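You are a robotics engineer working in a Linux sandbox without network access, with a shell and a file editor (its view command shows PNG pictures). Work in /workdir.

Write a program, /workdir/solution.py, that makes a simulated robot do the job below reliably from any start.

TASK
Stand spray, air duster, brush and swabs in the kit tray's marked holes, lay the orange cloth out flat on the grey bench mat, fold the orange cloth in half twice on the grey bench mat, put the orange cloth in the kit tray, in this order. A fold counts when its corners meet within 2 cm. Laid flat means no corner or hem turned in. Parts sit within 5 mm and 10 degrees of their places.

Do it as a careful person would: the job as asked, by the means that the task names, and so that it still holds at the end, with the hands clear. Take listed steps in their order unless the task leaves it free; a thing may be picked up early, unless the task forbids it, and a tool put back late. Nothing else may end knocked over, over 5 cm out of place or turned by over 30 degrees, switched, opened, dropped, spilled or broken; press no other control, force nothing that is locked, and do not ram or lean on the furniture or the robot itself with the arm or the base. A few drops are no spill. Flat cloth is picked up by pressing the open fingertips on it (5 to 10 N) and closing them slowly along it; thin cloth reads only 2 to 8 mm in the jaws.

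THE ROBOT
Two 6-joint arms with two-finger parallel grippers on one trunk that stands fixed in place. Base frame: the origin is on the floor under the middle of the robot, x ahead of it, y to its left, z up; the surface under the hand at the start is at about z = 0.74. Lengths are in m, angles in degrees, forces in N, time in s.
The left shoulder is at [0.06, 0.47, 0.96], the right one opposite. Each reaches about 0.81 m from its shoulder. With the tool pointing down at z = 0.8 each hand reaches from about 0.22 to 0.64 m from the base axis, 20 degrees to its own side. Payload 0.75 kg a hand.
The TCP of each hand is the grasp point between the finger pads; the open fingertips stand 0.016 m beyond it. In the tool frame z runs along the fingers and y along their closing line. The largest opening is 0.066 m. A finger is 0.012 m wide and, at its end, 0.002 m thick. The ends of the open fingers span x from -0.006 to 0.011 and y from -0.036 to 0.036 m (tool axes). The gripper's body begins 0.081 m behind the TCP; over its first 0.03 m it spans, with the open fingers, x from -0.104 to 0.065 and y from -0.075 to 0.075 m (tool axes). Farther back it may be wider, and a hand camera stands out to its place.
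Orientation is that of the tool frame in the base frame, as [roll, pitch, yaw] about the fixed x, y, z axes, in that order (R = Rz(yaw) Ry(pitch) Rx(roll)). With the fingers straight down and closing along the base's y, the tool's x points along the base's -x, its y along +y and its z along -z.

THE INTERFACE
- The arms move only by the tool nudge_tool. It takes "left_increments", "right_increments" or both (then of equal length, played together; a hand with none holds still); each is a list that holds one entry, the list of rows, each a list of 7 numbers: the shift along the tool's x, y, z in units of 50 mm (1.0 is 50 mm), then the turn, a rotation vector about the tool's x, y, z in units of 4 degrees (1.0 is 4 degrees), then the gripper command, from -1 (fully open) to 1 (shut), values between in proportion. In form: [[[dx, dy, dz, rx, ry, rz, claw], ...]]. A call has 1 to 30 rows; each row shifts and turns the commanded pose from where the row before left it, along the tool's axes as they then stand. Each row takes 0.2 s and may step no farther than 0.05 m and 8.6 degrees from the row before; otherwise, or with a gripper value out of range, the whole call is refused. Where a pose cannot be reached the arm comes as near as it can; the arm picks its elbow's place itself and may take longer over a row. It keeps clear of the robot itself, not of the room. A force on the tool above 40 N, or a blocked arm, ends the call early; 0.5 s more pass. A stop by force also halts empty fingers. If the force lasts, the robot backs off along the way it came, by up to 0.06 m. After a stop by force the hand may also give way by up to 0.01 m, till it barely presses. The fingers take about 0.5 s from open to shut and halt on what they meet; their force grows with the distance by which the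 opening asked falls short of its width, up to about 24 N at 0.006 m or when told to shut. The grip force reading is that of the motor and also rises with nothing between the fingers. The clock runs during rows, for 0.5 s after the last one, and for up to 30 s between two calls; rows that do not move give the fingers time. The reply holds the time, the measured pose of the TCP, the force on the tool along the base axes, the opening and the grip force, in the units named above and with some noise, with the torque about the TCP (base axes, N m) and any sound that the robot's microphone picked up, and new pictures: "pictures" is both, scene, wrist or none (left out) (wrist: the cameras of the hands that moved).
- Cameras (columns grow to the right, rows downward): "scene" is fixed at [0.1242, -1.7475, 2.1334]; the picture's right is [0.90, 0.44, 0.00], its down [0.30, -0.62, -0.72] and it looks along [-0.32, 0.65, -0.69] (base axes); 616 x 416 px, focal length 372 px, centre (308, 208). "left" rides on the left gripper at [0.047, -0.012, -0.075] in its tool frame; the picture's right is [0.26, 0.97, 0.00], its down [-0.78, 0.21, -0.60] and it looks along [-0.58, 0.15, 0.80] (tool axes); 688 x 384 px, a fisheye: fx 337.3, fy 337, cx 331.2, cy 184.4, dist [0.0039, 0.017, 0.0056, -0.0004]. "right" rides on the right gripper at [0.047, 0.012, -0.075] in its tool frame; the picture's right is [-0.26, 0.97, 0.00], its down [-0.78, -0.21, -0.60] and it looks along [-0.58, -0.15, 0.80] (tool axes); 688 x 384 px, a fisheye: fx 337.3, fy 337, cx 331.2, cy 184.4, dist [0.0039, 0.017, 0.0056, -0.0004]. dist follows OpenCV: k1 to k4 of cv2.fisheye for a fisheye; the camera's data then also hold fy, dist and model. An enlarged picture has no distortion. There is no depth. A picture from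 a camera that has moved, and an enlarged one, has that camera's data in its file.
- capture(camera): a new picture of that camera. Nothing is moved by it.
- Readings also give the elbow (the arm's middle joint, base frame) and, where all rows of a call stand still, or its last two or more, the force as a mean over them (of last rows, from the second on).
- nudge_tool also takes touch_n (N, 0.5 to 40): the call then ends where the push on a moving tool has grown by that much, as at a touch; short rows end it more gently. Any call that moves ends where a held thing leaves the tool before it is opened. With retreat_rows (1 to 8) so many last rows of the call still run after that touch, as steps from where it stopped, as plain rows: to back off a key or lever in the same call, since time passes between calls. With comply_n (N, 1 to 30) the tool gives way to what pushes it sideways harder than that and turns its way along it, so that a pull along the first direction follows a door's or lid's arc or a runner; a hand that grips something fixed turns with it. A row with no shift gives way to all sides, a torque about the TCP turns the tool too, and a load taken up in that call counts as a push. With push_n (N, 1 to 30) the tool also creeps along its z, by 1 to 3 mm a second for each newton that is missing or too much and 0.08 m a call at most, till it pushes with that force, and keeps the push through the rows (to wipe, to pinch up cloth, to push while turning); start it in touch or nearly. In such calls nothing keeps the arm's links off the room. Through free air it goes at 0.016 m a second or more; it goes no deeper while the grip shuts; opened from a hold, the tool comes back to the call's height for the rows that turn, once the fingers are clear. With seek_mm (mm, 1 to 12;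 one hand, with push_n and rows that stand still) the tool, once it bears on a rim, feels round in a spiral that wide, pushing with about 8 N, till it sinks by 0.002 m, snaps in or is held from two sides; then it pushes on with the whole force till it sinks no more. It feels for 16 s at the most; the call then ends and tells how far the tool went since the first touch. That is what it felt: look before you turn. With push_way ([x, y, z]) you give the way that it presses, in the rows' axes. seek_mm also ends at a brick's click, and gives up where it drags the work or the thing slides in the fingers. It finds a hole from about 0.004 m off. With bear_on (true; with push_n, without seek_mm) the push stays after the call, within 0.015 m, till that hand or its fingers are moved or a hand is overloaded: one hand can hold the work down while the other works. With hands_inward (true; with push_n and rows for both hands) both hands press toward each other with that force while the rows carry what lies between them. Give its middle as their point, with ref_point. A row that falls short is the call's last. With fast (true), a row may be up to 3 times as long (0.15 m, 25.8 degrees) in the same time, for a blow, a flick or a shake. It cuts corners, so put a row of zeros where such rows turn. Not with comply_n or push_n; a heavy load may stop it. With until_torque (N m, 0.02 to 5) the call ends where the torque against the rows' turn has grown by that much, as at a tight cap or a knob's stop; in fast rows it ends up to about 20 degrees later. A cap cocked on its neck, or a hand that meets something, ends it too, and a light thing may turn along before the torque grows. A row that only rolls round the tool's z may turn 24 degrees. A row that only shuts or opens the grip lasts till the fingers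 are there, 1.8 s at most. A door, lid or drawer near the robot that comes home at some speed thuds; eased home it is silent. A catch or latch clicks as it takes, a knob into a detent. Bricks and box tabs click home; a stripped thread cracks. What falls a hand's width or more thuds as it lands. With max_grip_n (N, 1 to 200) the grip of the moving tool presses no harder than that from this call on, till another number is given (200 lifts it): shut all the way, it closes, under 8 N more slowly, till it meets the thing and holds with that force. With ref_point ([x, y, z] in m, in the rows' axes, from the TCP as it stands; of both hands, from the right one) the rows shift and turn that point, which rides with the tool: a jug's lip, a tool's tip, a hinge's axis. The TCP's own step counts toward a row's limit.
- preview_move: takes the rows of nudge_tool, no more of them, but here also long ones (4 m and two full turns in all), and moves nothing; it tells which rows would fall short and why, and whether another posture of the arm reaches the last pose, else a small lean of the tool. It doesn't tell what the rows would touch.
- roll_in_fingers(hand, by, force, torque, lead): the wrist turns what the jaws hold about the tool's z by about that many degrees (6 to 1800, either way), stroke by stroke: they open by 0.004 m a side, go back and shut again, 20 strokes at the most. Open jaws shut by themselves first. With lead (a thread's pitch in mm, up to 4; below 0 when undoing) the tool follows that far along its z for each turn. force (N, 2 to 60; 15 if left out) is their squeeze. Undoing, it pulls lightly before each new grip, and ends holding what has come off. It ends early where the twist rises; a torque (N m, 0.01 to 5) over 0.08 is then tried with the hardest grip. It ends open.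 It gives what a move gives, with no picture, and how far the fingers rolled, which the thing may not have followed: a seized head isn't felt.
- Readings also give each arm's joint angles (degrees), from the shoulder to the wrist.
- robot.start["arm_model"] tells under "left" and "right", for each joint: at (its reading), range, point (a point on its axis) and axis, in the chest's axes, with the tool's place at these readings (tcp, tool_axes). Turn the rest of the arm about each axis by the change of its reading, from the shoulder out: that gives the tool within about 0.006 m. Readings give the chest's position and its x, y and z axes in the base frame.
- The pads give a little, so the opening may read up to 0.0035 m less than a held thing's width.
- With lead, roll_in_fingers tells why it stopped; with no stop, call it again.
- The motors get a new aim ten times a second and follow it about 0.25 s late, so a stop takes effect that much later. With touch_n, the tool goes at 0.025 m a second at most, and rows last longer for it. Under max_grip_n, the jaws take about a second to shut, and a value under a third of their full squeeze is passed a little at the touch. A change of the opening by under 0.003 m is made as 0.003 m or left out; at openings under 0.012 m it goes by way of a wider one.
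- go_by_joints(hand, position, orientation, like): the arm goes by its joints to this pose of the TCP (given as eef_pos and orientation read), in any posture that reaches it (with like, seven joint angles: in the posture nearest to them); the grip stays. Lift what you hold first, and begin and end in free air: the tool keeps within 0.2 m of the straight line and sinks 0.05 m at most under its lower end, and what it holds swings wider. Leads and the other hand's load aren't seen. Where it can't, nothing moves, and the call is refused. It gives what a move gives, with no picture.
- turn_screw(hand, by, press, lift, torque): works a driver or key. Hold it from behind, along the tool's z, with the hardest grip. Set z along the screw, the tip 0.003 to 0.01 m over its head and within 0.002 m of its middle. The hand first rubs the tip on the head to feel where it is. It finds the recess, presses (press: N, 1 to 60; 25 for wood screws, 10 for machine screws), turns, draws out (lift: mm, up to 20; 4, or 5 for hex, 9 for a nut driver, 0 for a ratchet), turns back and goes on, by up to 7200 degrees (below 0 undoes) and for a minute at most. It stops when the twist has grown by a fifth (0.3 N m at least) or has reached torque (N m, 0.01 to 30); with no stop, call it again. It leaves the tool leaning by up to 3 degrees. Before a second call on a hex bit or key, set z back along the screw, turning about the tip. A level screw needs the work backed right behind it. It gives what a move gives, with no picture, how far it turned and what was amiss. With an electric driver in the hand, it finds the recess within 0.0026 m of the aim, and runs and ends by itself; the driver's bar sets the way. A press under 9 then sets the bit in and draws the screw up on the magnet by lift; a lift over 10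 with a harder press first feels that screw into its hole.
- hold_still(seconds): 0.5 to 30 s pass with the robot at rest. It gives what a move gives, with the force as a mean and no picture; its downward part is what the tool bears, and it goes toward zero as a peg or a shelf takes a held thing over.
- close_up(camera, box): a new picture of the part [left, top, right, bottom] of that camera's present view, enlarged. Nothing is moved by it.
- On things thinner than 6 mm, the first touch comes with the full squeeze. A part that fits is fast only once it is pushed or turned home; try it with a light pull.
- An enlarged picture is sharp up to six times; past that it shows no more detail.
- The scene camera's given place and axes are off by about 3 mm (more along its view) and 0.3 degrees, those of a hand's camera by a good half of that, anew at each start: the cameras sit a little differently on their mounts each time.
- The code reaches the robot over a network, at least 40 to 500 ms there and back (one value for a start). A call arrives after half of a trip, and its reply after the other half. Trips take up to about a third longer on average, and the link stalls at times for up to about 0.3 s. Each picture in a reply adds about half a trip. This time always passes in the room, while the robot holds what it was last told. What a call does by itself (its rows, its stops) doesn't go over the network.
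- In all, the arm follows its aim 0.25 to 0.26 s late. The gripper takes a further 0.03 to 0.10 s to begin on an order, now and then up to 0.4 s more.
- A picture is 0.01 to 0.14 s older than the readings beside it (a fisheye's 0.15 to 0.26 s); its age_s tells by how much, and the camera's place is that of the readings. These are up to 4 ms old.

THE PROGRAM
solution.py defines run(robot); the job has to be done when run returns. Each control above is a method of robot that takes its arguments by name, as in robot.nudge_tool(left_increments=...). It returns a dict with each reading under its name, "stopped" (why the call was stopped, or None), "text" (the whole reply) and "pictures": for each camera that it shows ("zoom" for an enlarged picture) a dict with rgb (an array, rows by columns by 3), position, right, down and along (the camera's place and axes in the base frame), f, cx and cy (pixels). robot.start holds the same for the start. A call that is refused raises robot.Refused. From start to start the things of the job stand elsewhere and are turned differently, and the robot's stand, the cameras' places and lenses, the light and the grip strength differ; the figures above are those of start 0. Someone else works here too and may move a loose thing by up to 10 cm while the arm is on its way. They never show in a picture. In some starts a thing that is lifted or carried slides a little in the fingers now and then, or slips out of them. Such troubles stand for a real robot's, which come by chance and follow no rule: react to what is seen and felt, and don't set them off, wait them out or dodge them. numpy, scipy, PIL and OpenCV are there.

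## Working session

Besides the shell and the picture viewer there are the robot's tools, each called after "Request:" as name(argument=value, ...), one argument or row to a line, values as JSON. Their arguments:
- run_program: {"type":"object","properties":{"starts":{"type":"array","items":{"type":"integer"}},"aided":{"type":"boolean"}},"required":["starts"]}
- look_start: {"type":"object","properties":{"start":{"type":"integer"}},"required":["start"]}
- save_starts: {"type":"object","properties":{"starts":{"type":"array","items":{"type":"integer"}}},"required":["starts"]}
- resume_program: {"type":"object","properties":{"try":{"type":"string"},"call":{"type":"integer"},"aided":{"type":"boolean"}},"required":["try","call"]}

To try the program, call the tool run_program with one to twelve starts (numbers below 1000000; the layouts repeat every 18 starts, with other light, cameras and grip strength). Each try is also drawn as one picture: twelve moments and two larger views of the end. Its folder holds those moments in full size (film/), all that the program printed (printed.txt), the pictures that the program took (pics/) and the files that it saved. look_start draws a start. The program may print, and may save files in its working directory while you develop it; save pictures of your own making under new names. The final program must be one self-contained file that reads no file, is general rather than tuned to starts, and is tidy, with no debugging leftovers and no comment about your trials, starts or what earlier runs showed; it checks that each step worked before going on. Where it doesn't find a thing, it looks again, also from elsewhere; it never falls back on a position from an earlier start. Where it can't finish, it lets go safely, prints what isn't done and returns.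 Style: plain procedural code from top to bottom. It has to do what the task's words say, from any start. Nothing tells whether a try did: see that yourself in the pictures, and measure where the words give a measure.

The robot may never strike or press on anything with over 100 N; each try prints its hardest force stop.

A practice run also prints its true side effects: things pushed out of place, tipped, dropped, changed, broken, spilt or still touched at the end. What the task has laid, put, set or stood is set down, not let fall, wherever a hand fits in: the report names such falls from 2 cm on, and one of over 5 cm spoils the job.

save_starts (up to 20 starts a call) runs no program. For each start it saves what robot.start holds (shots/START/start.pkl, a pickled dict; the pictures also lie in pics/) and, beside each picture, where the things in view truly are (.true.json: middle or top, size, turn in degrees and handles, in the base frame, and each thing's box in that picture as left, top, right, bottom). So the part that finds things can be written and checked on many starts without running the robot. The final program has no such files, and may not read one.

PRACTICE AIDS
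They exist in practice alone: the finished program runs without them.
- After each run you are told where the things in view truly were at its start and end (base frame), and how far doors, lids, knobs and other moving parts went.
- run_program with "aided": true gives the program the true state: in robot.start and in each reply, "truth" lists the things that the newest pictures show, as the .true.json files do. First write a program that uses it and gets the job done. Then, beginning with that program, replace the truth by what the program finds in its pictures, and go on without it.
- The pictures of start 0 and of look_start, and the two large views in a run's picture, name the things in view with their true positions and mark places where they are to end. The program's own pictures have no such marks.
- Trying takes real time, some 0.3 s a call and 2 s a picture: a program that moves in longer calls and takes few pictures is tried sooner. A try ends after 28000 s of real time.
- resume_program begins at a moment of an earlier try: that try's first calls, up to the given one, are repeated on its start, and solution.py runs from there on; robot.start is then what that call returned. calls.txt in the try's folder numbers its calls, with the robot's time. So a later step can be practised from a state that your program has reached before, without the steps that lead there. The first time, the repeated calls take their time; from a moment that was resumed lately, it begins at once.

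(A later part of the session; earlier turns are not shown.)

```bash
cd /workdir && cat dev/src/p70_cloth.py
```

```text
# ---------------------------------------------------------------- laying the cloth out

# The share of its way that the held hem has gone at each height. The cloth trails taut all along.
LAY = [(0, 1.03), (0.2, 0.99), (0.68, 0.845), (0.88, 0.789), (1, 0.766)]


def tray_side():
    """The y of the tray's left side."""
    return to_base(world.tray, box_points(*((-half, half) for half in TRAY_HALF), (0, 0)))[:, 1].max()


def work_centre():
    return np.array([0.42, max(0.0, tray_side() + 0.23), TABLE])


def plan_lay(holds, half, outward):
    """The longest clear way to hang the cloth up and draw it out over the mat, outward or toward the robot; or None."""
    frame = (0.0, work_centre()[1], 0.0)
    aside = frame[1] - half - SHOULDER["right"][1]
    for reach in (0.72, 0.70, 0.68, 0.66):
        far = SHOULDER["right"][0] + np.sqrt((reach if outward else reach + 0.03) ** 2 - aside ** 2)
        if outward:
            begin, end, pitches = 0.25, min(far, 0.61), (0, 0, 10, 20, 25)
        else:
            begin, end, pitches = min(far, 0.66), max(0.28, world.mat[0] - MAT_HALF[0] + 0.065), (28, 22, 0, -20, -25)
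        way = [(0.42, 1.0, half - 0.01, 0), (begin, 1.05, half, pitches[0])]
        way += [(begin + share * (end - begin), z, half, pitch) for (share, z), pitch in zip(LAY, pitches)]
        paths = abreast(frame, way, holds)
        poses = {hand: [leaning(hand, *place) for place in path] for hand, path in paths.items()}
        if (all(feasible(hand, poses[hand][3:], 0.03, least=0) for hand in HANDS)
                and min(map(hands_gap, *poses.values())) > 0.025):
            return paths
    return None


def plan_swing(grips, paths, swing):
    """The way from over the pinches to the start of the paths, on which the hands turn about their middle; or None."""
    shares = 0, 0.25, 0.5, 0.75
    straight = [between(hand, (at_height(grip.point, ABOVE_ALL), grip.axes), paths[hand][0], shares)
                for hand, grip in zip(HANDS, grips)]
    first, last = grips[0].point - grips[1].point, paths["left"][0][0] - paths["right"][0][0]
    way = {hand: [] for hand in HANDS}
    for share, left, right in zip(shares, *straight):
        across = heading(bearing(first) + share * swing) * (norm(first) + share * (norm(last) - norm(first)))
        for hand, axes in zip(HANDS, (left[1], right[1])):
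            way[hand].append(((left[0] + right[0] + SIDE[hand] * across) / 2, axes))
    poses = [[leaning(hand, *place) for place in way[hand]] for hand in HANDS]
    return way if min(map(hands_gap, *poses)) > 0.025 else None


def plan_lift(shape, hem):
    """The best pinches for both hands at the ends of a stretch of the outline and their way from there, or None."""
    best = None
    for ends in (hem.ends, hem.ends[::-1]):
        if 210 < bearing(ends[0] - ends[1]) % 360 < 330:
            continue
        ways = [pinches(hand, shape, end, ends[0] - ends[1])[:10] for hand, end in zip(HANDS, ends)]
        for grips in sorted(product(*ways), key=lambda pair: pair[0].cost + pair[1].cost):
            across = grips[0].point - grips[1].point
            swing = (270 - bearing(across)) % 360 - 180
            outward = np.cross(across, UP) @ (shape.middle - grips[0].point) < 0
            span = min(norm(first - second) for first in grips[0].tips for second in grips[1].tips)
            half = (span + hem.length - norm(ends[0] - ends[1])) / 2 + 0.005
            loss = 0.5 * (grips[0].cost + grips[1].cost) + 0.0001 * abs(swing)
            paths = ((best is None or loss < best.loss) and half > 0.065
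                     and all(abs(grip.yaw + swing + 45 * SIDE[hand]) < 135 for hand, grip in zip(HANDS, grips))
                     and hands_gap(*(tip_pose(grip.point, grip.axes) for grip in grips)) > 0.03
                     and plan_lay({hand: tool(grip.yaw + swing) for hand, grip in zip(HANDS, grips)}, half, outward))
            if paths:
                loss += 0.5 * max(0, CLOTH + 0.01 - abs(paths["left"][-1][0] - paths["left"][1][0])[0])
                way = (best is None or loss < best.loss) and plan_swing(grips, paths, swing)
                if way:
                    best = Bag(grips=dict(zip(HANDS, grips)), swing=way, paths=paths, loss=loss)
                    best.about = (round(float(swing)), bool(outward), round(float(half), 3), [int(g.yaw) for g in grips])  #DEV
    return best


def lift_and_lay(plan):
    """Hangs the cloth from both hands and draws it out over the mat. Returns where the held hem then lies."""
    pinch({hand: (grip.point, grip.axes) for hand, grip in plan.grips.items()})
    glide({hand: plan.swing[hand] + path[:2] for hand, path in plan.paths.items()}, 0.03, rest=2)
    carried()  #DEV
    glide({hand: path[2:] for hand, path in plan.paths.items()}, 0.03)
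    carried()  #DEV
    unpinch(HANDS, 0.03)
    return np.array([at_height(path[-1][0], TABLE) for path in plan.paths.values()])


def plan_stroke(shape):
    """The longest way to draw the open cloth along by the corners of its near or its far hem, or None."""
    form = four_corners(shape)
    if shape.cover < 0.83 or form.sides.min() < 0.25 or abs(form.turned) > 15:
        return None
    along = unit(form.corners[1:3].sum(0) - form.corners[::3].sum(0))
    lengths = [length for length in (0.08, 0.065, 0.05, 0.035, 0.02) if length > 0.7 * (CLOTH - form.sides[::2].min())]
    for length, (way, ends) in product(lengths, ((1, [2, 1]), (-1, [3, 0]))):
        corners, plan = form.corners[ends], {}
        for hand, corner in zip(HANDS, corners):
            outward = np.cross(UP, along) * SIDE[hand]
            near = level_grid(corner[:2] - 0.05, corner[:2] + 0.05, TABLE, CELL).reshape(-1, 3)
            inset = corner - 0.018 * (way * along + outward)
            start = near[np.argmin(norm(near - inset) + (depth_in(shape, near) < 0.015))]
            end = corners.mean(0) + length * way * along + (CLOTH / 2 + 0.004) * outward + start - corner
            for pitch, yaw in product(way * np.array([10, 20, 30, 40]), SIDE[hand] * np.array([0, -30, -60])):
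                axes = tool(yaw, pitch)
                poses = [tip_pose(point, axes) for point in np.linspace(start, end, 3)]
                if hand not in plan and feasible(hand, poses, 0.02):
                    plan[hand] = start, end, axes
        if (len(plan) == 2 and norm(corners[0] - corners[1]) > 0.275 and form.bends[ends].min() > 50
                and within_mat([end for _, end, _ in plan.values()], 0.035)):
            return plan
    return None


def draw(shape, point, end, low):
    """Takes a point of the cloth's outline to another place with one hand. Returns whether a hand could."""
    for hand in sorted(HANDS, key=lambda hand: norm(end - SHOULDER[hand])):
        for grip in pinches(hand, shape, point, np.zeros(3))[:1] if norm((end - SHOULDER[hand])[:2]) < 0.68 else ():
            log("fetch", hand, grip.point, end)  #DEV
            park(OTHER[hand])
            pinch({hand: (grip.point, grip.axes)})
            end = end + grip.point - point
            clear = room(np.linspace(grip.point, end, 12) + 0.04 * UP).min() > 0.06
            high = TABLE + 0.04 if low and clear else ABOVE_ALL
            glide({hand: [(at_height(grip.point, high), grip.axes), (at_height(end, high), grip.axes),
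                          (at_height(end, TABLE + 0.025), grip.axes)]}, 0.025)
            unpinch([hand])
            return True
    return False


def free_hem(shape, hems):
    """Draws one of these hems along by its end to where both hands can take it. Returns whether that was possible."""
    for length, hem, way in product((0.03, 0.06, 0.09), hems, (1, -1)):
        first, last = hem.ends[::way]
        shift = length * unit(first - last)
        there = Bag(depth=shape.depth, origin=shape.origin + shift, middle=shape.middle + shift)
        end = first + shift + 0.02 * unit(shift)
        if (within_mat(end, 0.03) and room(end + 0.05 * UP) > 0.04
                and plan_lift(there, Bag(ends=hem.ends + shift, length=hem.length))
                and draw(shape, first, end, low=True)):
            return True
    return False


def fetch(shape):
    """Draws the cloth to the middle of the free mat, and a small bundle open. Returns whether a hand could."""
    centre = work_centre()
    shift, bundle = centre - shape.middle, norm(shape.outline - shape.middle).max() < 0.125
    if bundle and norm(shift) < 0.12:
        shift = np.array([-0.1, 0.28, 0.0])
        points = sorted(shape.outline[::12], key=lambda point: point @ (-1, 1, 0))
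    else:
        points = sorted(shape.outline[::12], key=lambda point: -point @ shift)
    bounds = (0.3, centre[1] - 0.12, 0), (0.55, centre[1] + 0.22, 1)
    return any(draw(shape, point, np.clip(point + shift, *bounds), low=not bundle) for point in points)


def within_mat(points, margin=0.0):
    return (abs(to_frame(world.mat, points)[..., :2]) < np.subtract(MAT_HALF, margin)).all()


def on_mat(shape):
    return within_mat(shape.outline) and room(shape.outline + 0.01 * UP).min() > 0


def lies_flat(shape, slack):
    """Whether the cloth lies square to the robot as a full square, with no corner or hem turned in."""
    form = four_corners(shape)
    return (on_mat(shape) and abs(form.turned) < 20
            and shape.cover > 0.95 - 2 * slack and form.bends.min() > 61 - 500 * slack and form.dent < 0.012 + slack
            and form.sides.min() > CLOTH - 0.013 - slack and form.diagonals.min() > np.sqrt(2) * CLOTH - 0.014 - slack)


def lay_anew(shape, tried):
    """Lifts the cloth by its likeliest hem and lays it, or else fetches it nearer. Returns where the held hem lies."""
    hems = likely_hems(shape)
    # A stretch that was held last time, or missed, without the cloth coming open is less likely a hem.
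    for hem in hems:
        times = (norm(tried[:, :, None] - hem.ends).min(1).max(1) < 0.07).sum()
        hem.score -= times * (0.08 if shape.cover < 0.8 else 0.05)
    hems = sorted(hems, key=lambda hem: -hem.score)[:5]
    value, plan = -1, None
    for hem in hems:
        option = plan_lift(shape, hem) if hem.score - 0.03 > value else None
        if option and hem.score - option.loss > value:
            value, plan = hem.score - option.loss, option
    log("hems", [(round(float(each.score), 3), each.ends[:, :2].round(3).tolist()) for each in hems[:3]], value, plan and (plan.about, round(float(plan.paths['left'][1][0][0]), 3), round(float(plan.paths['left'][-1][0][0]), 3), [(g.point[:2].round(3).tolist(), int(g.yaw)) for g in plan.grips.values()]))  #DEV
    if plan is None or (value < hems[0].score - 0.09 and not world.fetched):
        better = [hem for hem in hems if hem.score > max(value + 0.08, 0.27)]
        moved = not world.fetched and free_hem(shape, better)
        world.fetched = True
        if moved or ((plan is None or norm(shape.middle - work_centre()) > 0.06) and fetch(shape)):
            return tried[:0]
        if plan is None:
            raise Failed("no hand can get at the orange cloth")
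    world.fetched = False
    try:
        return lift_and_lay(plan)[None]
    except Missed:
        log("MISSED", sys.exc_info()[1])  #DEV
        drop_cloth()
        return np.vstack([tried, [[grip.point for grip in plan.grips.values()]]])


def lay_out(shape):
    """Lays the cloth anew and strokes it out until it is flat. Returns its silhouette."""
    # If the cloth lies folded already, its near side is no hem.
    tried, strokes, world.fetched = four_corners(shape).corners[None, ::3], 0, False
    for attempt in range(30):
        if lies_flat(shape, 0.001 * np.clip(attempt - 5, 0, 8)) and len(plan_first_fold(shape)) == 2:
            return shape
        DEV.attempts = getattr(DEV, "attempts", 0) + 1  #DEV
        if DEV.attempts > DEV.cap: break  #DEV
        plan = plan_stroke(shape) if strokes < 3 else None
        try:
            if plan:
                strokes, tried = strokes + 1, tried + (plan["left"][1] - plan["left"][0]) / 2
                log("STROKE", [(a[:2].round(3).tolist(), b[:2].round(3).tolist(), tool_angles(h, c).round().tolist()) for h, (a, b, c) in plan.items()])  #DEV
                stroke(plan)
            else:
                strokes, tried = 0, lay_anew(shape, tried)
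        except Missed:
            log("MISSED", sys.exc_info()[1])  #DEV
            drop_cloth()
        shape = see_cloth(work_centre())
    raise Failed("the orange cloth could not be laid out flat")


# ---------------------------------------------------------------- folding

# The way of the fingertips as they lay the hanging halves down toward the robot: x, z and the pitch of each hand.
FIRST_LAY = [(0.52, 0.895, 15), (0.39, 0.775, (14, 28)), (0.355, 0.756, (8, 30)), (0.325, 0.751, (3, 30))]
# By how much the strip's upper layer should lead the lower one: at least, at best and at most.
LEAD = 0.01, 0.0135, 0.021
# The way of the fingertips that carry the strip's left end over: how far before its right end, z, and the tool's lean.
OVER = [(0.277, 0.78, 38), (0.24, 0.815, 22), (0.165, 0.835, 15), (0.112, 0.815, 10), (0.063, 0.785, 5),
        (0.041, 0.765, 0)]
OFF = [(0.012, 0.775, 0), (-0.006, 0.82, 0)]
# Under this height the fingertips would drag the square's upper half along.
CLEAR_OF_SQUARE = TABLE + 0.022
# The height at which the fingertips then sweep the closed corner flat.
SWEEP = TABLE + 0.03


def plan_first_fold(shape):
    """The pinches at the middles of the left and the right hem, as far as the hands can get there."""
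    *middles, rightward = side_middles(shape)
    plan = {}
    for (hand, middle), pitch in product(zip(HANDS, middles), (8, 16, 24, 32)):
        inward = SIDE[hand] * rightward
        point, axes = middle + 0.018 * inward, tool(bearing(inward), pitch)
        if hand not in plan and feasible(hand, [tip_pose(point, axes)], 0.05):
            plan[hand] = point, axes
    return plan


def fold_first(shape):
    """Lifts the cloth by both ends of its middle line and lays it as a strip, closed toward the robot.

    Returns its silhouette.
    """
    plan = plan_first_fold(shape)
    pinch(plan, 0.05)
    holds, half = {hand: tool(-90 * SIDE[hand], 8) for hand in HANDS}, CLOTH / 2 - 0.011
    left, right = (plan[hand][0] for hand in HANDS)
    here = (*(left + right)[:2] / 2, np.radians(bearing(left - right) - 90))
    there = (0.0, min(max(0.085, tray_side() + 0.3), world.mat[1] + MAT_HALF[1] - 0.175), 0.0)
    glide(abreast(here, [(0, 0.84, half, 0), (0, 0.91, half, 0)], holds), 0.025)
    glide(abreast(there, [(x, 0.935, half, 15) for x in (0.555, 0.535)], holds), 0.025)
    carried()  #DEV
    steer(abreast(there, [(x, z, half, pitch) for x, z, pitch in FIRST_LAY], holds))
    unpinch(HANDS, 0.03, back=0.02)
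    return see_cloth((0.40, there[1]), 2, 0.42)


def folded_once(shape):
    form = four_corners(shape)
    return (on_mat(shape) and abs(form.sides[1::2] - CLOTH).max() < 0.014 and 0.14 < form.sides[::2].min()
            and form.sides[::2].max() < 0.169 and form.dent < 0.014 and form.bulge < 0.022 and abs(form.turned) < 12)


def right_end(strip):
    """The strip's right end, a little way in from its far hems."""
    corner, rightward = four_corners(strip).corners[1], side_middles(strip)[2]
    insets = np.linspace(0.012, 0.028, 5)[:, None] * np.cross(UP, rightward)
    return np.mean([on_outline(strip, point, rightward) for point in corner - insets], 0)


def nudge_layer(point, way, length):
    """Slides the cloth's top layer a short way under the right hand's fingertips."""
    hand, width, ahead = "right", 0.014, np.cross(UP, way)
    axes = leaning(hand, point, tool(bearing(-way), 10))[1]
    world.jaws[hand] = width
    hover({hand: (point, axes)}, TABLE + 0.012)
    press_along(hand, [(tip(hand), axes)], [width])
    # The fingertips stray toward the shoulder, both as they press and as they rise, so they aim a little ahead.
    start, gone = tip(hand), 0.0
    for _ in range(10):
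        press_along(hand, [(start + (gone + 0.004) * (way + 0.35 * ahead), axes)], [width])
        gone = (tip(hand) - start) @ way
        if gone > length:
            break
    position, axes = at_height(reading(hand)[0], world.command[hand][0][2]), world.command[hand][1]
    send({hand: [(position + rise * (UP + 0.15 * ahead), axes, width) for rise in (0.004, 0.012, 0.025, 0.04, 0.06)]})
    pat("lifted")  #DEV
    recommand(hand, *reading(hand))


def lead(strip):
    return top_step(strip, "left", TABLE + 0.008)


def lead_upper_layer(strip):
    """Gives the strip's upper layer a small lead to the right. Returns the new silhouette.

    It will be the inner one of the second fold and so come out longer; this shares that between both its ends.
    """
    for _ in range(4):
        log("lead", lead(strip) * 1000)  #DEV
        order_y(keep=True)  #DEV
        if lead(strip) >= LEAD[0]:
            break
        rightward = side_middles(strip)[2]
        point = right_end(strip) - 0.045 * rightward - 0.004 * np.cross(UP, rightward)
        nudge_layer(point, rightward, min(LEAD[1] - lead(strip), 0.01))
        strip = see_cloth(strip.middle, 2, 0.42)
    return strip


def fold_second(shape):
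    """Folds the strip's left half over the right one. Returns the square's silhouette."""
    def along(way):
        return {"left": [(at_height(end - (before + world.overshoot) * rightward, z), facing("left", rightward, lean))
                         for before, z, lean in way]}

    start, _, rightward = side_middles(shape)
    park("right")
    scoop("left", start, rightward, SCOOP)
    end = tip("left") + (right_end(shape) - tip("left")) @ rightward * rightward + 0.002 * np.cross(UP, rightward)
    log("ends", start, end)  #DEV
    pat("scooped")  #DEV
    steer(along(OVER), 0.03)
    rise_to("left", CLEAR_OF_SQUARE)
    film(end + [0, 0.06, 0.04], 0.13)  #DEV
    open_gently(["left"], 0.03)
    rise_to("left", CLEAR_OF_SQUARE)
    pat("opened")  #DEV
    glide(along(OFF), 0.015)
    pat("off")  #DEV
    corner, axes = end - 0.04 * np.cross(UP, rightward), tool(bearing(-rightward) - 180)
    world.jaws["left"] = 0.045
    glide({"left": [(at_height(corner - 0.075 * rightward, z), axes) for z in (0.83, SWEEP + 0.006)]}, 0.03)
    for before in (0.06, 0.03, 0.0):
        rise_to("left", CLEAR_OF_SQUARE + 0.002)
        steer({"left": [(at_height(corner - before * rightward, SWEEP), axes)]}, 0.02)
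    return see_cloth(end - 0.08 * rightward, 3, 0.34)


def corners_meet(shape, z, least, most):
    """Whether the top layer lies smooth and stops short by this much; if by less, the hidden lowest does by more."""
    log("step", top_step(shape, "right", z) * 1000, smooth_on_top(shape, z))  #DEV
    return least < top_step(shape, "right", z) < most and smooth_on_top(shape, z)


def crease_offset(strip, shape):
    """How far to the right of the strip's middle the second fold has come."""
    return ((shape.outline - four_corners(strip).corners.mean(0)) @ side_middles(strip)[2]).min()


def folded_twice(strip, shape, slack):
    """Whether the strip has become a square, its upper half neither standing out at the corners nor falling short."""
    before, form, crease = four_corners(strip).corners, four_corners(shape), crease_offset(strip, shape)
    log("square", norm(form.corners - before)[:2] * 1000, crease * 1000)  #DEV
    return (on_mat(shape) and norm(form.corners - before)[:2].max() < 0.019 and -0.011 < crease < 0.014
            and 0.135 < form.sides.min() and form.sides.max() < 0.172 and max(form.dent, form.bulge) < 0.016
            and corners_meet(shape, TABLE + 0.018, 0.003 - slack, 0.019 + slack))


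# ---------------------------------------------------------------- putting the cloth in the tray

# The way of the fingertips in the tray's frame, over its left wall and down into the basin, with the tool's lean.
INTO_TRAY = [((-0.015, 0.15, 0.82), -15), ((-0.03, 0.06, 0.83), -3),
             ((-0.028, -0.005, 0.82), 3), ((-0.024, -0.03, 0.795), 4), ((-0.024, -0.028, 0.765), 4)]
# The fingers leave toward the loose corners, which combs the lowest layer straight.
OUT_OF_TRAY = [((-0.005, -0.05, 0.772), 5), ((0.02, -0.08, 0.795), 12)]
CARRY_LEAN = 33


def stowed(shape, slack):
    """Whether the cloth lies in the tray's basin, still folded and with its corners together."""
    return (basin_depth(shape.outline).min() > -0.008 and 0.22 < shape.cover < 0.3
            and four_corners(shape).sides.max() < 0.18
            and corners_meet(shape, TABLE + 0.022, 0.006 - slack, 0.0198 + slack))


def draw_into_tray(shape):
    """Takes the folded cloth by its right side and draws it low over the tray's wall.

    It stays flat that way, so its layers keep their places. Returns its silhouette there, or None.
    """
    hand, (_, edge, ahead) = "right", side_middles(shape)
    park("left")
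    find_tray_again()
    scoop(hand, edge + 0.022 * np.cross(UP, ahead), -ahead, DEEP_SCOOP)
    pat("scooped")  #DEV
    turned = np.degrees(world.tray[2])
    path = [(to_base(world.tray, point), tool(turned + yaw, 0, CARRY_LEAN)) for point, yaw in INTO_TRAY]
    first = at_height(tip(hand) + 0.015 * unit(path[0][0] - tip(hand)), tip(hand)[2] + 0.012)
    steer({hand: [(first, facing(hand, -ahead, CARRY_LEAN)), *path]}, 0.03)
    film((world.tray[0] - 0.03, world.tray[1], 0.78), 0.15, "down")  #DEV
    open_gently([hand], 0.044)
    pat("opened")  #DEV
    steer({hand: [(to_base(world.tray, point), turn((0, -np.radians(pitch), 0)) @ pose(hand)[1])
                  for point, pitch in OUT_OF_TRAY]}, 0.02)
    pat("off")  #DEV
    views = watch(to_base(world.tray, (-0.04, 0.06, 0)), 0.4, [hand])
    film((world.tray[0] - 0.03, world.tray[1], 0.78), 0.15, "end")  #DEV
    shape = silhouette(views, TABLE + 0.016)
    report(shape)  #DEV
    pat("end")  #DEV
    return shape
```

```bash
cd /workdir && cat dev/src/p80_run.py dev/src/p60_outline.py; cat dev/seq.py; cat dev/build.py
```

```text
# ---------------------------------------------------------------- the job

def fold_and_stow(shape, slack):
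    """One go at folding the flat cloth twice and putting it in the tray, each step checked."""
    strip = fold_first(shape)
    log("FOLDED1", folded_once(strip))  #DEV
    order_y()  #DEV
    if not folded_once(strip):
        raise Missed("the first fold came out untrue")
    strip = lead_upper_layer(strip)
    if lead(strip) > LEAD[2]:
        raise Missed("the layers of the first fold slid too far apart")
    shape = fold_second(strip)
    pat("mat")  #DEV
    film(shape.middle + 0.02 * UP, 0.12, "square")  #DEV
    log("FOLDED2", folded_twice(strip, shape, slack))  #DEV
    if not folded_twice(strip, shape, slack):
        # A fold that went too far is ended that much sooner next time.
        world.overshoot = np.clip(world.overshoot + 0.7 * min(crease_offset(strip, shape), 0.012), 0, 0.015)
        raise Missed("the second fold came out untrue")
    world.done += 1
    shape = draw_into_tray(shape)
    if shape is None or not stowed(shape, slack):
        raise Missed("it does not lie neatly folded in the tray")


def put_cloth_away():
    """Spreads, folds and stows the cloth, and begins anew wherever a fold has come out untrue."""
    world.heap, world.overshoot = [], 0.0
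    park(*HANDS)
    for attempt in range(12):
        world.done = len(ITEMS)
        DEV.attempts = 0  #DEV
        shape = lay_out(see_cloth(work_centre()))
        world.done += 1
        log("FLAT")  #DEV
        try:
            fold_and_stow(shape, 0.0007 * max(attempt - 5, 0))
            log("END")  #DEV
            return
        except Missed as trouble:
            print("Spreading the cloth again, because %s." % trouble)
            log("MISSED", sys.exc_info()[1])  #DEV
            drop_cloth()
    raise Failed("the orange cloth did not keep its folds")


def let_go_of_all():
    for hand in list(world.held):
        put_down(hand)
        world.jaws[hand] = OPEN
        move({hand: [pose(hand)]}, rest=3)
    drop_cloth()


def run(robot):
    robot = Spy(robot)  #DEV
    begin(robot)
    steps = ["stand the %s in its hole" % name for name in ITEMS]
    steps += ["lay the cloth out flat", "fold it twice", "put it in the kit tray"]
    try:
        take_stock(calibrate())
        log('calibrated', world.debug, world.mat, world.tray); pickle.dump((world.error, world.mat, world.tray, world.cast), open('cal.pkl', 'wb'))  #DEV
        for name in ITEMS:
            stand_item(name)
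            world.done += 1
        log('ITEMS DONE')  #DEV
        put_cloth_away()
    except (Failed, robot.Refused) as trouble:
        log('FAILED', trouble)  #DEV
        print("Stopped because %s. Not done: %s." % (trouble, "; ".join(steps[world.done:])))
        let_go_of_all()
    park(*HANDS)
# ---------------------------------------------------------------- seeing the cloth

CLOTH = 0.315
CELL = 0.002
OVERVIEW = (40, 0, 630, 60)


def silhouette(views, z):
    """The cloth's outline at a height, anticlockwise and a cell apart, with how far inside it each cell is; or None."""
    reach = np.add(MAT_HALF, 0.1)
    grid = level_grid(world.mat[:2] - reach, world.mat[:2] + reach, z, CELL)
    votes, seen = cloth_votes(views, grid)
    mask = cv2.morphologyEx((votes > 0.7).astype(np.uint8), cv2.MORPH_OPEN, np.ones((3, 3)))
    contours = cv2.findContours(mask, cv2.RETR_EXTERNAL, cv2.CHAIN_APPROX_NONE)[0]
    contour = max(contours, key=cv2.contourArea, default=None)
    if contour is None or cv2.contourArea(contour) * CELL ** 2 < 0.002:
        return None
    mask = cv2.drawContours(np.zeros_like(mask), [contour], -1, 1, -1)
    points = gaussian_filter1d(grid[contour[:, 0, 1], contour[:, 0, 0]], 0.8, axis=0, mode="wrap")
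    if np.cross(points, np.roll(points, -1, 0))[:, 2].sum() < 0:
        points = points[::-1]
    lengths = np.cumsum(norm(points - np.roll(points, 1, 0)))
    outline = np.column_stack([np.interp(np.arange(0, lengths[-1], CELL), lengths, part, period=lengths[-1])
                               for part in (*points.T[:2], np.full(len(points), TABLE))])
    return Bag(outline=outline, origin=grid[0, 0], depth=cv2.distanceTransform(mask, cv2.DIST_L2, 5) * CELL,
               middle=at_height(grid[mask > 0].mean(0), TABLE), cover=mask.sum() * (CELL / CLOTH) ** 2,
               whole=seen[cv2.dilate(mask, np.ones((7, 7))) > 0].all(), z=z, views=views)


def depth_in(shape, points):
    return sample(shape.depth, (points - shape.origin)[..., 1::-1] / CELL)


def bends(shape, arm):
    """By how many degrees the outline turns left at each point, between stretches of this length."""
    ahead, behind = (np.roll(shape.outline, -way * round(arm / CELL), 0) - shape.outline for way in (1, -1))
    return np.degrees(np.arctan2(np.cross(ahead, behind)[:, 2], -(ahead * behind).sum(1)))


def squareness(shape):
    """How much each point of the outline is like a corner of the cloth lying flat, from 0 to 1."""
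    return np.exp(-sum(((bends(shape, arm) - angle) / 30) ** 2 for arm, angle in ((0.014, 80), (0.04, 87))))


def likely_hems(shape):
    """Stretches of the outline that may be hems, the likeliest first: their two ends and their length."""
    bend, square, count = bends(shape, 0.018), squareness(shape), len(shape.outline)
    tips = np.flatnonzero((bend > 40) & (bend == maximum_filter1d(bend, 21, mode="wrap")))
    stretches = [(first, last, 0.0) for first, last in permutations(tips, 2)]
    stretches += [(tip - back, tip - back + 100, 0.03) for tip in tips for back in (0, 100)]
    hems = []
    for first, last, doubt in stretches:
        ends = np.array([first, last]) % count
        chord, arc = norm(np.subtract(*shape.outline[ends])), (last - first) % count * CELL
        if 0.1 < chord < CLOTH + 0.03 and arc < CLOTH + 0.07:
            score = chord - 0.7 * (arc - chord) - 3 * max(chord - CLOTH - 0.008, 0) + 0.03 * square[ends].sum() - doubt
            hems.append(Bag(score=score, ends=shape.outline[ends], length=min(arc + 0.015, CLOTH)))
    return sorted(hems, key=lambda hem: -hem.score)


def four_corners(shape):
    """The outline as a quadrangle, from the near right corner on: corners, sides, and how it departs from them."""
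    angle = (cv2.minAreaRect(shape.outline[:, :2].astype(np.float32))[2] + 45) % 90 - 45
    indices = [np.argmax(shape.outline @ heading(angle + way)) for way in (225, 315, 45, 135)]
    corners = shape.outline[indices]
    sides = np.roll(corners, -1, 0) - corners
    counts = (np.roll(indices, -1) - indices) % len(shape.outline) + 1
    bulges = [np.cross(np.roll(shape.outline, -first, 0)[:count] - corner, unit(side))[:, 2]
              for first, count, corner, side in zip(indices, counts, corners, sides)]
    return Bag(corners=corners, turned=angle, sides=norm(sides), diagonals=norm(corners[:2] - corners[2:]),
               bends=maximum_filter1d(bends(shape, 0.016), 5, mode="wrap")[indices],
               dent=-min(map(min, bulges)), bulge=max(map(max, bulges)))


def side_middles(shape):
    """The middles of the outline's left and right side, and the direction from the left to the right one."""
    corners = four_corners(shape).corners
    rightward = unit(corners[:2].sum(0) - corners[2:].sum(0))
    return (on_outline(shape, corners[2:].mean(0), -rightward), on_outline(shape, corners[:2].mean(0), rightward),
            rightward)


def on_outline(shape, point, way):
    """Where the outline crosses the line that goes from inside through a point."""
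    line = point + np.arange(-0.03, 0.03, 0.0005)[:, None] * way
    return line[max(np.count_nonzero(depth_in(shape, line) > CELL / 2) - 1, 0)]


def view_from(shape, point):
    """Of the pictures that a silhouette was made from, the one taken nearest to a place above this point."""
    return min(shape.views, key=lambda view: norm(view.position - point - 0.3 * UP))


def smooth_on_top(shape, z):
    """Whether no hem or crease casts its dark line across the top layer, as a corner does that has turned back."""
    grid, view = level_grid(shape.middle[:2] - 0.1, shape.middle[:2] + 0.1, z, 0.001), view_from(shape, shape.middle)
    light = cv2.GaussianBlur(sample(view.light, project(view, grid)).astype(np.float32), (0, 0), 1.2)
    lines = cv2.morphologyEx(light, cv2.MORPH_BLACKHAT, np.ones((9, 9)))
    return np.percentile(lines[depth_in(shape, grid) > 0.04], 99) < 0.08


def top_step(shape, side, z):
    """How far the top layer stops short of the others at the far corner on one side; its edge casts a dark line."""
    rightward = side_middles(shape)[2]
    corner, outward = at_height(four_corners(shape).corners[1 + (side == "left")], z), -SIDE[side] * rightward
    view = view_from(shape, corner + 0.1 * outward)
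    across, behind = np.arange(-0.05, 0.015, 0.0005), np.arange(0.006, 0.04, 0.001)[:, None]
    leans = np.linspace(-0.3, 0.3, 21)[:, None, None]
    pixels = project(view, corner + (across + leans * behind)[..., None] * outward
                     - behind[..., None] * np.cross(UP, rightward))
    colour = sample(tint(view, "cloth"), pixels)
    darkening = -gaussian_filter1d(sample(view.light, pixels), 2, axis=-1, order=1) * np.roll(colour > 1.5, -5, -1)
    strength = darkening.mean(1).max(0)
    lines = across[(strength > 0.01) & (strength == maximum_filter1d(strength, 7))]
    rim = np.percentile(across[(colour[10, :20] > 1).sum(1) - 1], 85)
    return rim - lines.min(initial=rim)


import sys,glob,os,json,cv2,numpy as np
# seq.py run cols size first : last zoom of each look, cropped round the orange
run,cols,size,first=sys.argv[1],int(sys.argv[2]),int(sys.argv[3]),int(sys.argv[4])
F=sorted((int(os.path.basename(f).split('_')[0]),f) for f in glob.glob('/workdir/runs/%s/pics/*_zoom.png'%run))
N={n for n,_ in F}; ims=[]
for n,f in F:
    if n<first or n+1 in N: continue
    im=cv2.imread(f); b,g,r=[im[...,k].astype(float)+5 for k in range(3)]
    m=((r/b>1.9)&(r/g>1.2)&(r/g<2.2)&(g/b>1.2)).astype(np.uint8); m=cv2.morphologyEx(m,cv2.MORPH_OPEN,np.ones((5,5)))
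    ys,xs=np.nonzero(m)
    if len(xs)<300: continue
    c=((xs.min()+xs.max())/2,(ys.min()+ys.max())/2); h=max(np.ptp(xs),np.ptp(ys))*0.6+8
    M=np.array([[size/2/h,0,size/2-c[0]*size/2/h],[0,size/2/h,size/2-c[1]*size/2/h]])
    im=cv2.warpAffine(im,M,(size,size),flags=cv2.INTER_AREA); cv2.putText(im,str(n),(2,12),0,0.45,(0,255,255),1); ims.append(im)
while len(ims)%cols: ims.append(np.zeros_like(ims[0]))
cv2.imwrite('/workdir/pics/m.png',np.vstack([np.hstack(ims[i:i+cols]) for i in range(0,len(ims),cols)]))
import sys, glob, os
# build.py out [final] extra_files...
out=sys.argv[1]; final='final' in sys.argv
extra=[a for a in sys.argv[2:] if a!='final']
txt=''.join(open(f).read() for f in sorted(glob.glob('/workdir/dev/src/p*.py')))
if final:
    txt=''.join(l for l in txt.splitlines(True) if '#DEV' not in l).rstrip()+'\n'
else:
    txt+=open('/workdir/dev/devtools.py').read()
txt+=''.join('\n'+open(f).read() for f in extra)
compile(txt,out,'exec')
open(out,'w').write(txt)
```

```bash
cd /workdir && cat dev/src/p65_pinch.py
```

```text
# ---------------------------------------------------------------- handling cloth
# Here a hand's place is that of its fingertips, with the tool's axes.

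FINGERTIP = np.array([0.0035, 0, TIP])
WRIST_POINTS = box_points((-0.03, 0.03), (-0.03, 0.03), (-0.23, -0.11))[::3]
ABOVE_ALL = 0.90
PINCH = 0.045


def tip(hand):
    position, axes = pose(hand)
    return position + axes @ FINGERTIP


def tip_pose(point, axes):
    return np.asarray(point, float) - axes @ FINGERTIP, axes


def leaning(hand, point, axes):
    """The pose with the fingertips at a point and the tool leant toward the shoulder no more than reach asks."""
    hinge = np.cross(unit(at_height(point - SHOULDER[hand], 0)), UP)
    options = []
    for lean in np.radians(sorted(range(-30, 76, 2), key=lambda angle: abs(angle - 0.1))):
        goal = tip_pose(point, turn(hinge * lean) @ axes)
        options.append((ease(hand, *goal), goal))
        if options[-1][0] > 2:
            break
    return max(options, key=lambda option: option[0])[1]


def glide(paths, step=0.035, rest=0):
    """Takes the fingertips of one hand or both through lists of places, leaning the tools as reach asks."""
    last = {hand: (tip(hand), pose(hand)[1]) for hand in paths}
    poses = {hand: [] for hand in paths}
    for goals in zip(*paths.values()):
        goals = {hand: (np.asarray(point, float), axes) for hand, (point, axes) in zip(paths, goals)}
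        count = 1 + int(max(max(norm(point - last[hand][0]) / (1.9 * step),
                                norm(tool_angles(hand, axes) - tool_angles(hand, last[hand][1])) / 14)
                            for hand, (point, axes) in goals.items()))
        for hand, goal in goals.items():
            places = between(hand, last[hand], goal, np.arange(1, count + 1) / count)
            poses[hand] += [leaning(hand, *place) for place in places]
        last = goals
    for _ in range(4):
        stopped = move(poses, step, rest)
        if not stopped:
            return
        # Cloth that shifts in the jaws ends a call, though it may well be held still.
        if "left the tool" not in stopped:
            break
        done = np.argmin(sum(norm([position - pose(hand)[0] for position, _ in path]) for hand, path in poses.items()))
        poses = {hand: path[done:] for hand, path in poses.items()}
    raise Missed(stopped)


def steer(paths, step=0.025):
    """Like glide, but step by step, each making up for what the joints' friction held back."""
    last = {hand: (tip(hand), pose(hand)[1]) for hand in paths}
    for goals in zip(*paths.values()):
        goals = dict(zip(paths, goals))
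        count = 1 + int(max(max(norm(point - last[hand][0]) / step, norm(turn_between(last[hand][1], axes)) / 0.12)
                            for hand, (point, axes) in goals.items()))
        for share in np.arange(1, count + 1) / count:
            poses = {hand: leaning(hand, *between(hand, last[hand], goal, [share])[0]) for hand, goal in goals.items()}
            stopped = send(rows_toward({hand: motor_pose(hand, *wanted) for hand, wanted in poses.items()}))
            log("lag", [(((world.command[hand][0] - reading(hand)[0]) * 1000).round().tolist(), round(float(np.degrees(norm(turn_between(reading(hand)[1], world.command[hand][1])))), 1), force(hand).tolist(), (tip(hand) * 1000).round().tolist()) for hand in goals]) if getattr(DEV, "lag", 0) else 0  #DEV
            if stopped and "left the tool" not in stopped:
                raise Missed(stopped)
        pat("steer")  #DEV
        last = goals


def rows_toward(wanted, least=2):
    """Rows that shift and turn each hand's command by as much as its reading is off a pose in motor terms."""
    offsets = {hand: (position - reading(hand)[0], turn_between(reading(hand)[1], axes))
               for hand, (position, axes) in wanted.items()}
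    count = max(least, *(1 + int(max(norm(shift) / 0.04, norm(twist) / 0.13)) for shift, twist in offsets.values()))
    rows = {}
    for hand, (shift, twist) in offsets.items():
        position, axes = world.command[hand]
        rows[hand] = [(position + part * shift, turn(part * twist) @ axes, world.jaws[hand])
                      for part in np.arange(1, count + 1) / count]
    return rows


def hands_gap(left, right):
    clouds = [swept(np.vstack([hand_points(0.03)[::2], WRIST_POINTS]), [each])[0] for each in (left, right)]
    return norm(clouds[0][:, None] - clouds[1]).min()


def part_hands():
    """Draws the hands apart without turning them, if they are close enough to be in each other's way."""
    for hand in HANDS * 2:
        (position, axes), other = pose(hand), pose(OTHER[hand])
        ways = [unit(heading(angle) + rise * UP) for angle in range(0, 360, 45) for rise in (0, 1)]
        goals = [(position + 0.05 * way, axes) for way in ways]
        goals = [goal for goal in goals if feasible(hand, [goal], OPEN, least=0)]
        if goals and hands_gap((position, axes), other) < 0.1:
            move({hand: [max(goals, key=lambda goal: hands_gap(goal, other))]}, 0.025)


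def rise_to(hand, z):
    """Lifts the fingertips again if they have sagged under a height."""
    for _ in range(4):
        if tip(hand)[2] < z:
            steer({hand: [(at_height(tip(hand), z + 0.008), pose(hand)[1])]})


def watching(hand, centre, distance):
    """A place from which the hand's camera has a point in the middle of what the fingers leave free."""
    hinge = np.cross(unit(at_height(centre - SHOULDER[hand], 0) - [0.1, 0, 0]), UP)
    for lean in range(14, 50, 2):
        axes = turn(hinge * np.radians(lean)) @ tool(-10 * SIDE[hand])
        position = centre - axes @ (CAMERA + [-0.1 * distance, 0, distance])
        if ease(hand, position, axes) > 3:
            break
    return position + axes @ FINGERTIP, axes


def watch(centre, distance, hands=HANDS):
    """Pictures of a place on the bench from above."""
    for _ in range(4):
        paths = {}
        for hand in hands:
            world.jaws[hand] = OPEN
            paths[hand] = [(at_height(tip(hand), max(tip(hand)[2], ABOVE_ALL)), pose(hand)[1]),
                           watching(hand, at_height(centre, TABLE) + [0, 0.045 * SIDE[hand], 0], distance)]
        try:
            glide(paths, 0.045, rest=2)
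            break
        except Missed:
            part_hands()
    return [look(hand, OVERVIEW) for hand in hands]


def see_cloth(centre, layers=1, distance=0.47):
    """The cloth's silhouette; where it isn't wholly in view, the hands look from elsewhere too."""
    views = []
    for places in (STOCK_LOOKS, SURVEY[1:5], SECOND_SURVEY):
        DEV.tag = "layers%d" % layers  #DEV
        views += watch(centre, distance)
        DEV.tag = ""  #DEV
        shape = silhouette(views, TABLE + 0.004 * layers)
        if shape is None:
            views += look_round(places)
            shape = silhouette(views, TABLE + 0.004 * layers)
        if shape is not None:
            report(shape)  #DEV
            if shape.whole or places is SECOND_SURVEY:
                return shape
            centre, distance = shape.middle, 0.5
    raise Failed("the orange cloth was not found")


def bear_down(hands, newtons):
    """Lowers the fingertips until they press with about this force."""
    for _ in range(12):
        rows = {}
        for hand in hands:
            short = newtons - force(hand)[2]
            if short > 0.2 * newtons:
                position, axes = world.command[hand]
                way = UP + 0.5 * unit(at_height(position - SHOULDER[hand], 0)) * (short > 2.5 and force(hand)[2] > 2.5)
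                rows[hand] = [(position - way * min(0.004, short * 0.0006), axes, world.jaws[hand])]
        if not rows:
            return
        send(rows)


def hover(goals, z):
    """Brings the fingertips to just over their places, from straight above."""
    paths = {}
    for hand, (point, axes) in goals.items():
        level = max(tip(hand)[2], z + 0.02) if norm((tip(hand) - point)[:2]) < 0.07 else ABOVE_ALL
        paths[hand] = [(at_height(tip(hand), max(tip(hand)[2], level)), pose(hand)[1]),
                       (at_height(point, min(level, ABOVE_ALL)), axes), (at_height(point, min(level, z + 0.05)), axes)]
    glide(paths, 0.04)
    poses = {hand: tip_pose(at_height(point, z), axes) for hand, (point, axes) in goals.items()}
    stopped = move({hand: [(position + 0.008 * UP, axes)] for hand, (position, axes) in poses.items()}, 0.02)
    if stopped or move({hand: [(position + (position - pose(hand)[0]) * [1, 1, 0], axes)]
                        for hand, (position, axes) in poses.items()}, 0.02):
        raise Missed("the way down to the cloth is blocked")


def shut(hands, push):
    """Shuts the jaws slowly while they press on the cloth."""
    for _ in range(4):
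        bear_down(hands, push)
        widths = [*np.arange(max(opening(hand) for hand in hands) - 0.005, 0.011, -0.005), 0.0]
        if not send({hand: [(*world.command[hand], width) for width in widths] for hand in hands}):
            return


def holds_cloth(hand):
    return 0.0012 < opening(hand) < 0.03


def pinch(goals, width=PINCH):
    """Pinches up the cloth at the given places and lifts it a little."""
    for more in range(3):
        for hand in goals:
            world.jaws[hand] = min(width + 0.007 * more, OPEN)
        hover(goals, TABLE + 0.006)
        bear_down(goals, 9 + 2 * more)
        log("down", [(hand, (tip(hand) - at_height(goals[hand][0], TABLE)) * 1000, force(hand)[2]) for hand in goals])  #DEV
        shut(goals, 9 + 2 * more)
        glide({hand: [(tip(hand) + 0.025 * UP, axes)] for hand, (_, axes) in goals.items()}, 0.012)
        log("pinched", [opening(hand) for hand in goals])  #DEV
        goals = {hand: goal for hand, goal in goals.items() if not holds_cloth(hand)}
        if not goals:
            return
    raise Missed("the cloth could not be pinched")


def open_gently(hands, width):
    for hand in hands:
        world.jaws[hand] = max(opening(hand), 0.008)
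    set_jaws({hand: width for hand in hands}, rows=round(width / 0.007))


def unpinch(hands, width=0.035, back=0.05):
    """Opens the jaws and draws them back, then up, off the cloth."""
    open_gently(hands, width)
    glide({hand: [(tip(hand) - back * pose(hand)[1][:, 2] + (0.055 - back) * UP, pose(hand)[1])]
           for hand in hands}, 0.015)


# How a folded cloth is scooped: how far the lower fingertip is under its edge and how far along it, the opening,
# and the tool's lean.
SCOOP = [(-0.015, -0.042, 0.055, 56), (-0.004, -0.038, 0.055, 56), (0.005, -0.023, 0.055, 56),
         (0.014, -0.008, 0.05, 56), (0.022, -0.002, 0.034, 52), (0.029, 0, 0.014, 47)]
DEEP_SCOOP = [(-0.011, -0.065, 0.064, 47), (0.003, -0.06, 0.064, 53), (0.012, -0.044, 0.064, 57),
              (0.021, -0.027, 0.064, 57), (0.03, -0.011, 0.056, 56), (0.038, -0.002, 0.038, 52), (0.044, 0, 0.02, 47)]


def press_along(hand, places, widths):
    """Slides the fingertips through places, with an opening for each, while they press down lightly."""
    poses = [motor_pose(hand, *tip_pose(*place)) for place in places]
    for before, (position, axes), width in zip(poses[:1] + poses, poses, widths):
        height = reading(hand)[0][2] + position[2] - before[0][2]
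        rows = rows_toward({hand: (at_height(position, height), axes)}, 8)[hand]
        openings = np.linspace(world.jaws[hand], width, len(rows) + 1)[1:]
        send({hand: [(*row[:2], value) for row, value in zip(rows, openings)]},
             push_n=3, push_way=(-world.command[hand][1][2]).tolist())
        pat("press %.1f" % force(hand)[2])  #DEV


def facing(hand, inward, lean):
    """The tool with its fingers leant to point inward, one of them over the other."""
    return tool(bearing(-inward * SIDE[hand]) - 90, 0, -SIDE[hand] * lean)


def scoop(hand, edge, inward, steps):
    """Takes all layers at an edge: one fingertip slides under them along the mat while the other comes down on top.

    The finger lies as flat as it can, so that the hems ride up on it instead of being pushed ahead of it.
    """
    along, places = np.cross(UP, inward) * SIDE[hand], []
    for under, aside, width, lean in steps:
        gap = (width / 2 + 0.001) * turn(along * np.radians(lean) * -SIDE[hand]) @ inward
        places.append((edge + under * inward + aside * along + gap, facing(hand, inward, lean)))
    log("scoop room", [round(1000 * float(room(swept(np.vstack([hand_points(step[2]), WRIST_POINTS]), [tip_pose(*place)])).min())) for place, step in zip(places, steps)])  #DEV
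    if not all(feasible(hand, [tip_pose(*place)], width, 0.005) for place, (*_, width, _) in zip(places, steps)):
        raise Missed("there is no room beside the folded cloth")
    world.jaws[hand] = steps[0][2]
    hover({hand: places[0]}, places[0][0][2] + 0.004)
    press_along(hand, places, [step[2] for step in steps])
    set_jaws({hand: 0.0}, rest=2)
    log("scooped", opening(hand), (tip(hand) - edge) * 1000)  #DEV
    steer({hand: [(tip(hand) + 0.012 * UP, pose(hand)[1])]})
    recommand(hand, *reading(hand))
    if not holds_cloth(hand):
        raise Missed("the folded cloth could not be taken")


def stroke(plan):
    """Slides the fingertips of both hands from a start to an end, pressing lightly, and lifts them.

    The cloth comes along, which pulls out ripples and unrolls what is tucked under behind.
    """
    for hand in plan:
        world.jaws[hand] = 0.014
    hover({hand: (start, axes) for hand, (start, _, axes) in plan.items()}, TABLE + 0.006)
    for _ in range(10):
        bear_down(plan, 4)
        paths = {}
        for hand, (start, end, _) in plan.items():
            way, rest = unit(end - start), at_height(end - tip(hand), 0)
            if rest @ way > 0.1 * norm(end - start):
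                position, axes = true_pose(hand, *world.command[hand])
                shift = way * min(rest @ way + 0.001, 0.04) + 0.7 * (rest - way * (rest @ way))
                paths[hand] = [(position + shift + np.clip(force(hand)[2] - 6, 0, 5) * 0.0006 * UP, axes)]
        if not paths or move(paths, 0.01):
            break
    glide({hand: [(tip(hand) + 0.05 * UP, axes)] for hand, (_, _, axes) in plan.items()}, 0.02)


def drop_cloth():
    """Lowers whatever cloth is still held as far as there is room, and lets go of it."""
    for hand in HANDS:
        if world.jaws[hand] == 0:
            for drop in np.arange(tip(hand)[2] - TABLE - 0.03, 0, -0.02):
                goal = leaning(hand, tip(hand) - drop * UP, pose(hand)[1])
                if ease(hand, *goal) > 0 and route_margin(hand, [pose(hand), goal], hand_points(OPEN), None) > -0.01:
                    move({hand: [goal]}, 0.02)
                    break
    set_jaws({hand: max(world.jaws[hand], PINCH) for hand in HANDS}, rows=3)


def feasible(hand, poses, width, margin=0.012, least=3):
    """Whether a hand with this opening can take these poses, clear of everything but the cloth."""
    return (min(ease(hand, position + lift * UP, axes) for position, axes in poses for lift in (0, 0.02)) > least
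            and room(swept(np.vstack([hand_points(width), WRIST_POINTS]), poses)).min() > margin)


def pinches(hand, shape, point, hem):
    """Ways to pinch the cloth close to a point of its outline, the best first: those that close across the hem."""
    near = level_grid(point[:2] - 0.06, point[:2] + 0.06, TABLE, CELL).reshape(-1, 3)
    found = []
    for yaw in np.arange(-165, 166, 15) - 45 * SIDE[hand]:
        half = heading(yaw + 90) * PINCH / 2
        fits = near[np.minimum(depth_in(shape, near + half), depth_in(shape, near - half)) > 0.009]
        if not len(fits):
            continue
        centre = fits[np.argmin(norm(fits - point))]
        for pitch in (0, 10, -10, 20, -20, 30, 40):
            goal = tip_pose(centre, tool(yaw, pitch))
            if feasible(hand, [goal], PINCH + 0.01):
                cost = (norm(centre - point) + 0.025 * (heading(yaw + 90) @ unit(hem)) ** 2 + 0.0001 * abs(pitch - 5)
                        + 0.00008 * max(0, abs(yaw + 45 * SIDE[hand]) - 60))
                found.append(Bag(cost=cost, point=centre, yaw=yaw, axes=goal[1], tips=(centre + half, centre - half)))
                break
    return sorted(found, key=lambda each: each.cost)


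def abreast(frame, way, holds):
    """Paths for both hands along a frame's x, one to each side.

    A row of the way: x, z, half their span, and the pitch; x and pitch are for both hands or a pair.
    """
    return {hand: [(to_base(frame, (np.resize(x, 2)[index], SIDE[hand] * half, z)),
                    turn(UP * frame[2]) @ turn((0, -np.radians(np.resize(pitch, 2)[index]), 0)) @ holds[hand])
                   for x, z, half, pitch in way] for index, hand in enumerate(HANDS)}
```

```bash
cd /workdir && ls runs/133_start115 runs/130_start2 | head -40; grep -n "^LEAD" dev/src_*/p70_cloth.py; cat dev/sq.sh; grep -n "def pat" -A28 dev/devtools.py; grep -n "def order_y" -A25 dev/devtools.py
```

```text
runs/130_start2:
cal.pkl
calls.txt
film
film.png
log.txt
looks
pics
printed.txt
solution.py

runs/133_start115:
calls.txt
film
film.png
pics
printed.txt
solution.py
dev/src_1300/p70_cloth.py:269:LEAD = 0.008
dev/src_1700/p70_cloth.py:308:LEAD = 0.0115
dev/src_1810/p70_cloth.py:215:LEAD = 0.0055, 0.009, 0.016
dev/src_1905/p70_cloth.py:220:LEAD = 0.0055, 0.009, 0.016
dev/src_2020/p70_cloth.py:235:LEAD = 0.01, 0.0135, 0.021
for p in "$@"; do for d in /workdir/runs/$p; do echo "== $(basename $d)"; grep -h "ITEMS DONE\|FLAT\|STRIP\|lead\|square \[\|step \|FOLDED\|FAILED\|limit\|MISSED\|END\|PAT mat\|PAT end\|fetch" $d/log.txt | sed 's/np.float64//g; s/, / /g; s/tips .*//; s/ORDER.*//; s/upper-lower//' | uniq | awk '/FOLDED1/{skip=1} {if (/STRIP/ && skip) {skip=0; next} print}' | cut -c1-130; done; done
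120:def pat(tag=''):
121-    t = DEV.truth.get('orange cloth')
122-    if not t: return
123-    c = mine(t['own_corners']) * 1000
124-    if not hasattr(DEV, 'order'): DEV.order = list(range(4))
125-    c = c[DEV.order]
126-    m = c.mean(0)
127-    log('PAT', tag, 'K', m.round().astype(int).tolist(), 'x', (c - m)[:, 0].round().astype(int).tolist(), 'y', (c - m)[:, 1].round().astype(int).tolist(), 'z', (c[:, 2] - TABLE * 1000).round().astype(int).tolist(),
128-        'SPREAD %d' % norm(c[:, None, :2] - c[:, :2]).max(), t['lies_open'], t['top_z'], 'tips', [(tip(h) * 1000).round().astype(int).tolist() for h in HANDS])
129-
130-
131-def order_y(keep=False):
132-    t = DEV.truth.get('orange cloth')
133-    if not t: return
134-    c = mine(t['own_corners']) * 1000
135-    o = np.argsort(c[:, 1]); right, left = o[:2], o[2:]
136-    if not keep:
137-        right, left = right[np.argsort(c[right, 2])], left[np.argsort(c[left, 2])]
138-        DEV.order = [right[0], right[1], left[1], left[0]]
139-    c = c[DEV.order]
140-    log('STRIP upper-lower right', (c[1] - c[0]).round().astype(int), 'left', (c[2] - c[3]).round().astype(int), 'ORDER', [int(i) for i in DEV.order])
141-
142-
143-def variant():
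144-    name = '/workdir/dev/queue.txt'
145-    items = open(name).read().split('\n')
146-    open(name, 'w').write('\n'.join(items[1:]))
147-    log('VARIANT', items[0])
148-    return eval(items[0])
131:def order_y(keep=False):
132-    t = DEV.truth.get('orange cloth')
133-    if not t: return
134-    c = mine(t['own_corners']) * 1000
135-    o = np.argsort(c[:, 1]); right, left = o[:2], o[2:]
136-    if not keep:
137-        right, left = right[np.argsort(c[right, 2])], left[np.argsort(c[left, 2])]
138-        DEV.order = [right[0], right[1], left[1], left[0]]
139-    c = c[DEV.order]
140-    log('STRIP upper-lower right', (c[1] - c[0]).round().astype(int), 'left', (c[2] - c[3]).round().astype(int), 'ORDER', [int(i) for i in DEV.order])
141-
142-
143-def variant():
144-    name = '/workdir/dev/queue.txt'
145-    items = open(name).read().split('\n')
146-    open(name, 'w').write('\n'.join(items[1:]))
147-    log('VARIANT', items[0])
148-    return eval(items[0])
149-
150-
151-def carried():
152-    log("carried", [opening(hand) for hand in HANDS], [(tip(hand) * 1000).round().astype(int).tolist() for hand in HANDS], truth_now())
153-
154-
155-def on_level(view, pixels, z):
156-    """Where the pixels' rays meet the height z."""
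```

```bash
cd /workdir && for r in runs/128_* runs/129_* runs/130_*; do echo "== $r"; grep -E "^ *[0-9.]* *(lead|step|square|FOLDED2|MISSED)|PAT (mat|end|scooped|opened|off)| (mat|end) " $r/printed.txt | cut -c1-170 | tail -14; done 2>/dev/null | head -150
```

```text
== runs/128_start1
== runs/128_start10
== runs/128_start11
== runs/128_start13
== runs/128_start14
== runs/128_start4
== runs/128_start6
== runs/128_start8
== runs/129_start11
== runs/129_start12
== runs/129_start13
== runs/129_start15
== runs/129_start3
== runs/129_start5
== runs/129_start7
== runs/129_start9
== runs/130_start0
== runs/130_start11
== runs/130_start12
== runs/130_start16
== runs/130_start17
== runs/130_start2
```

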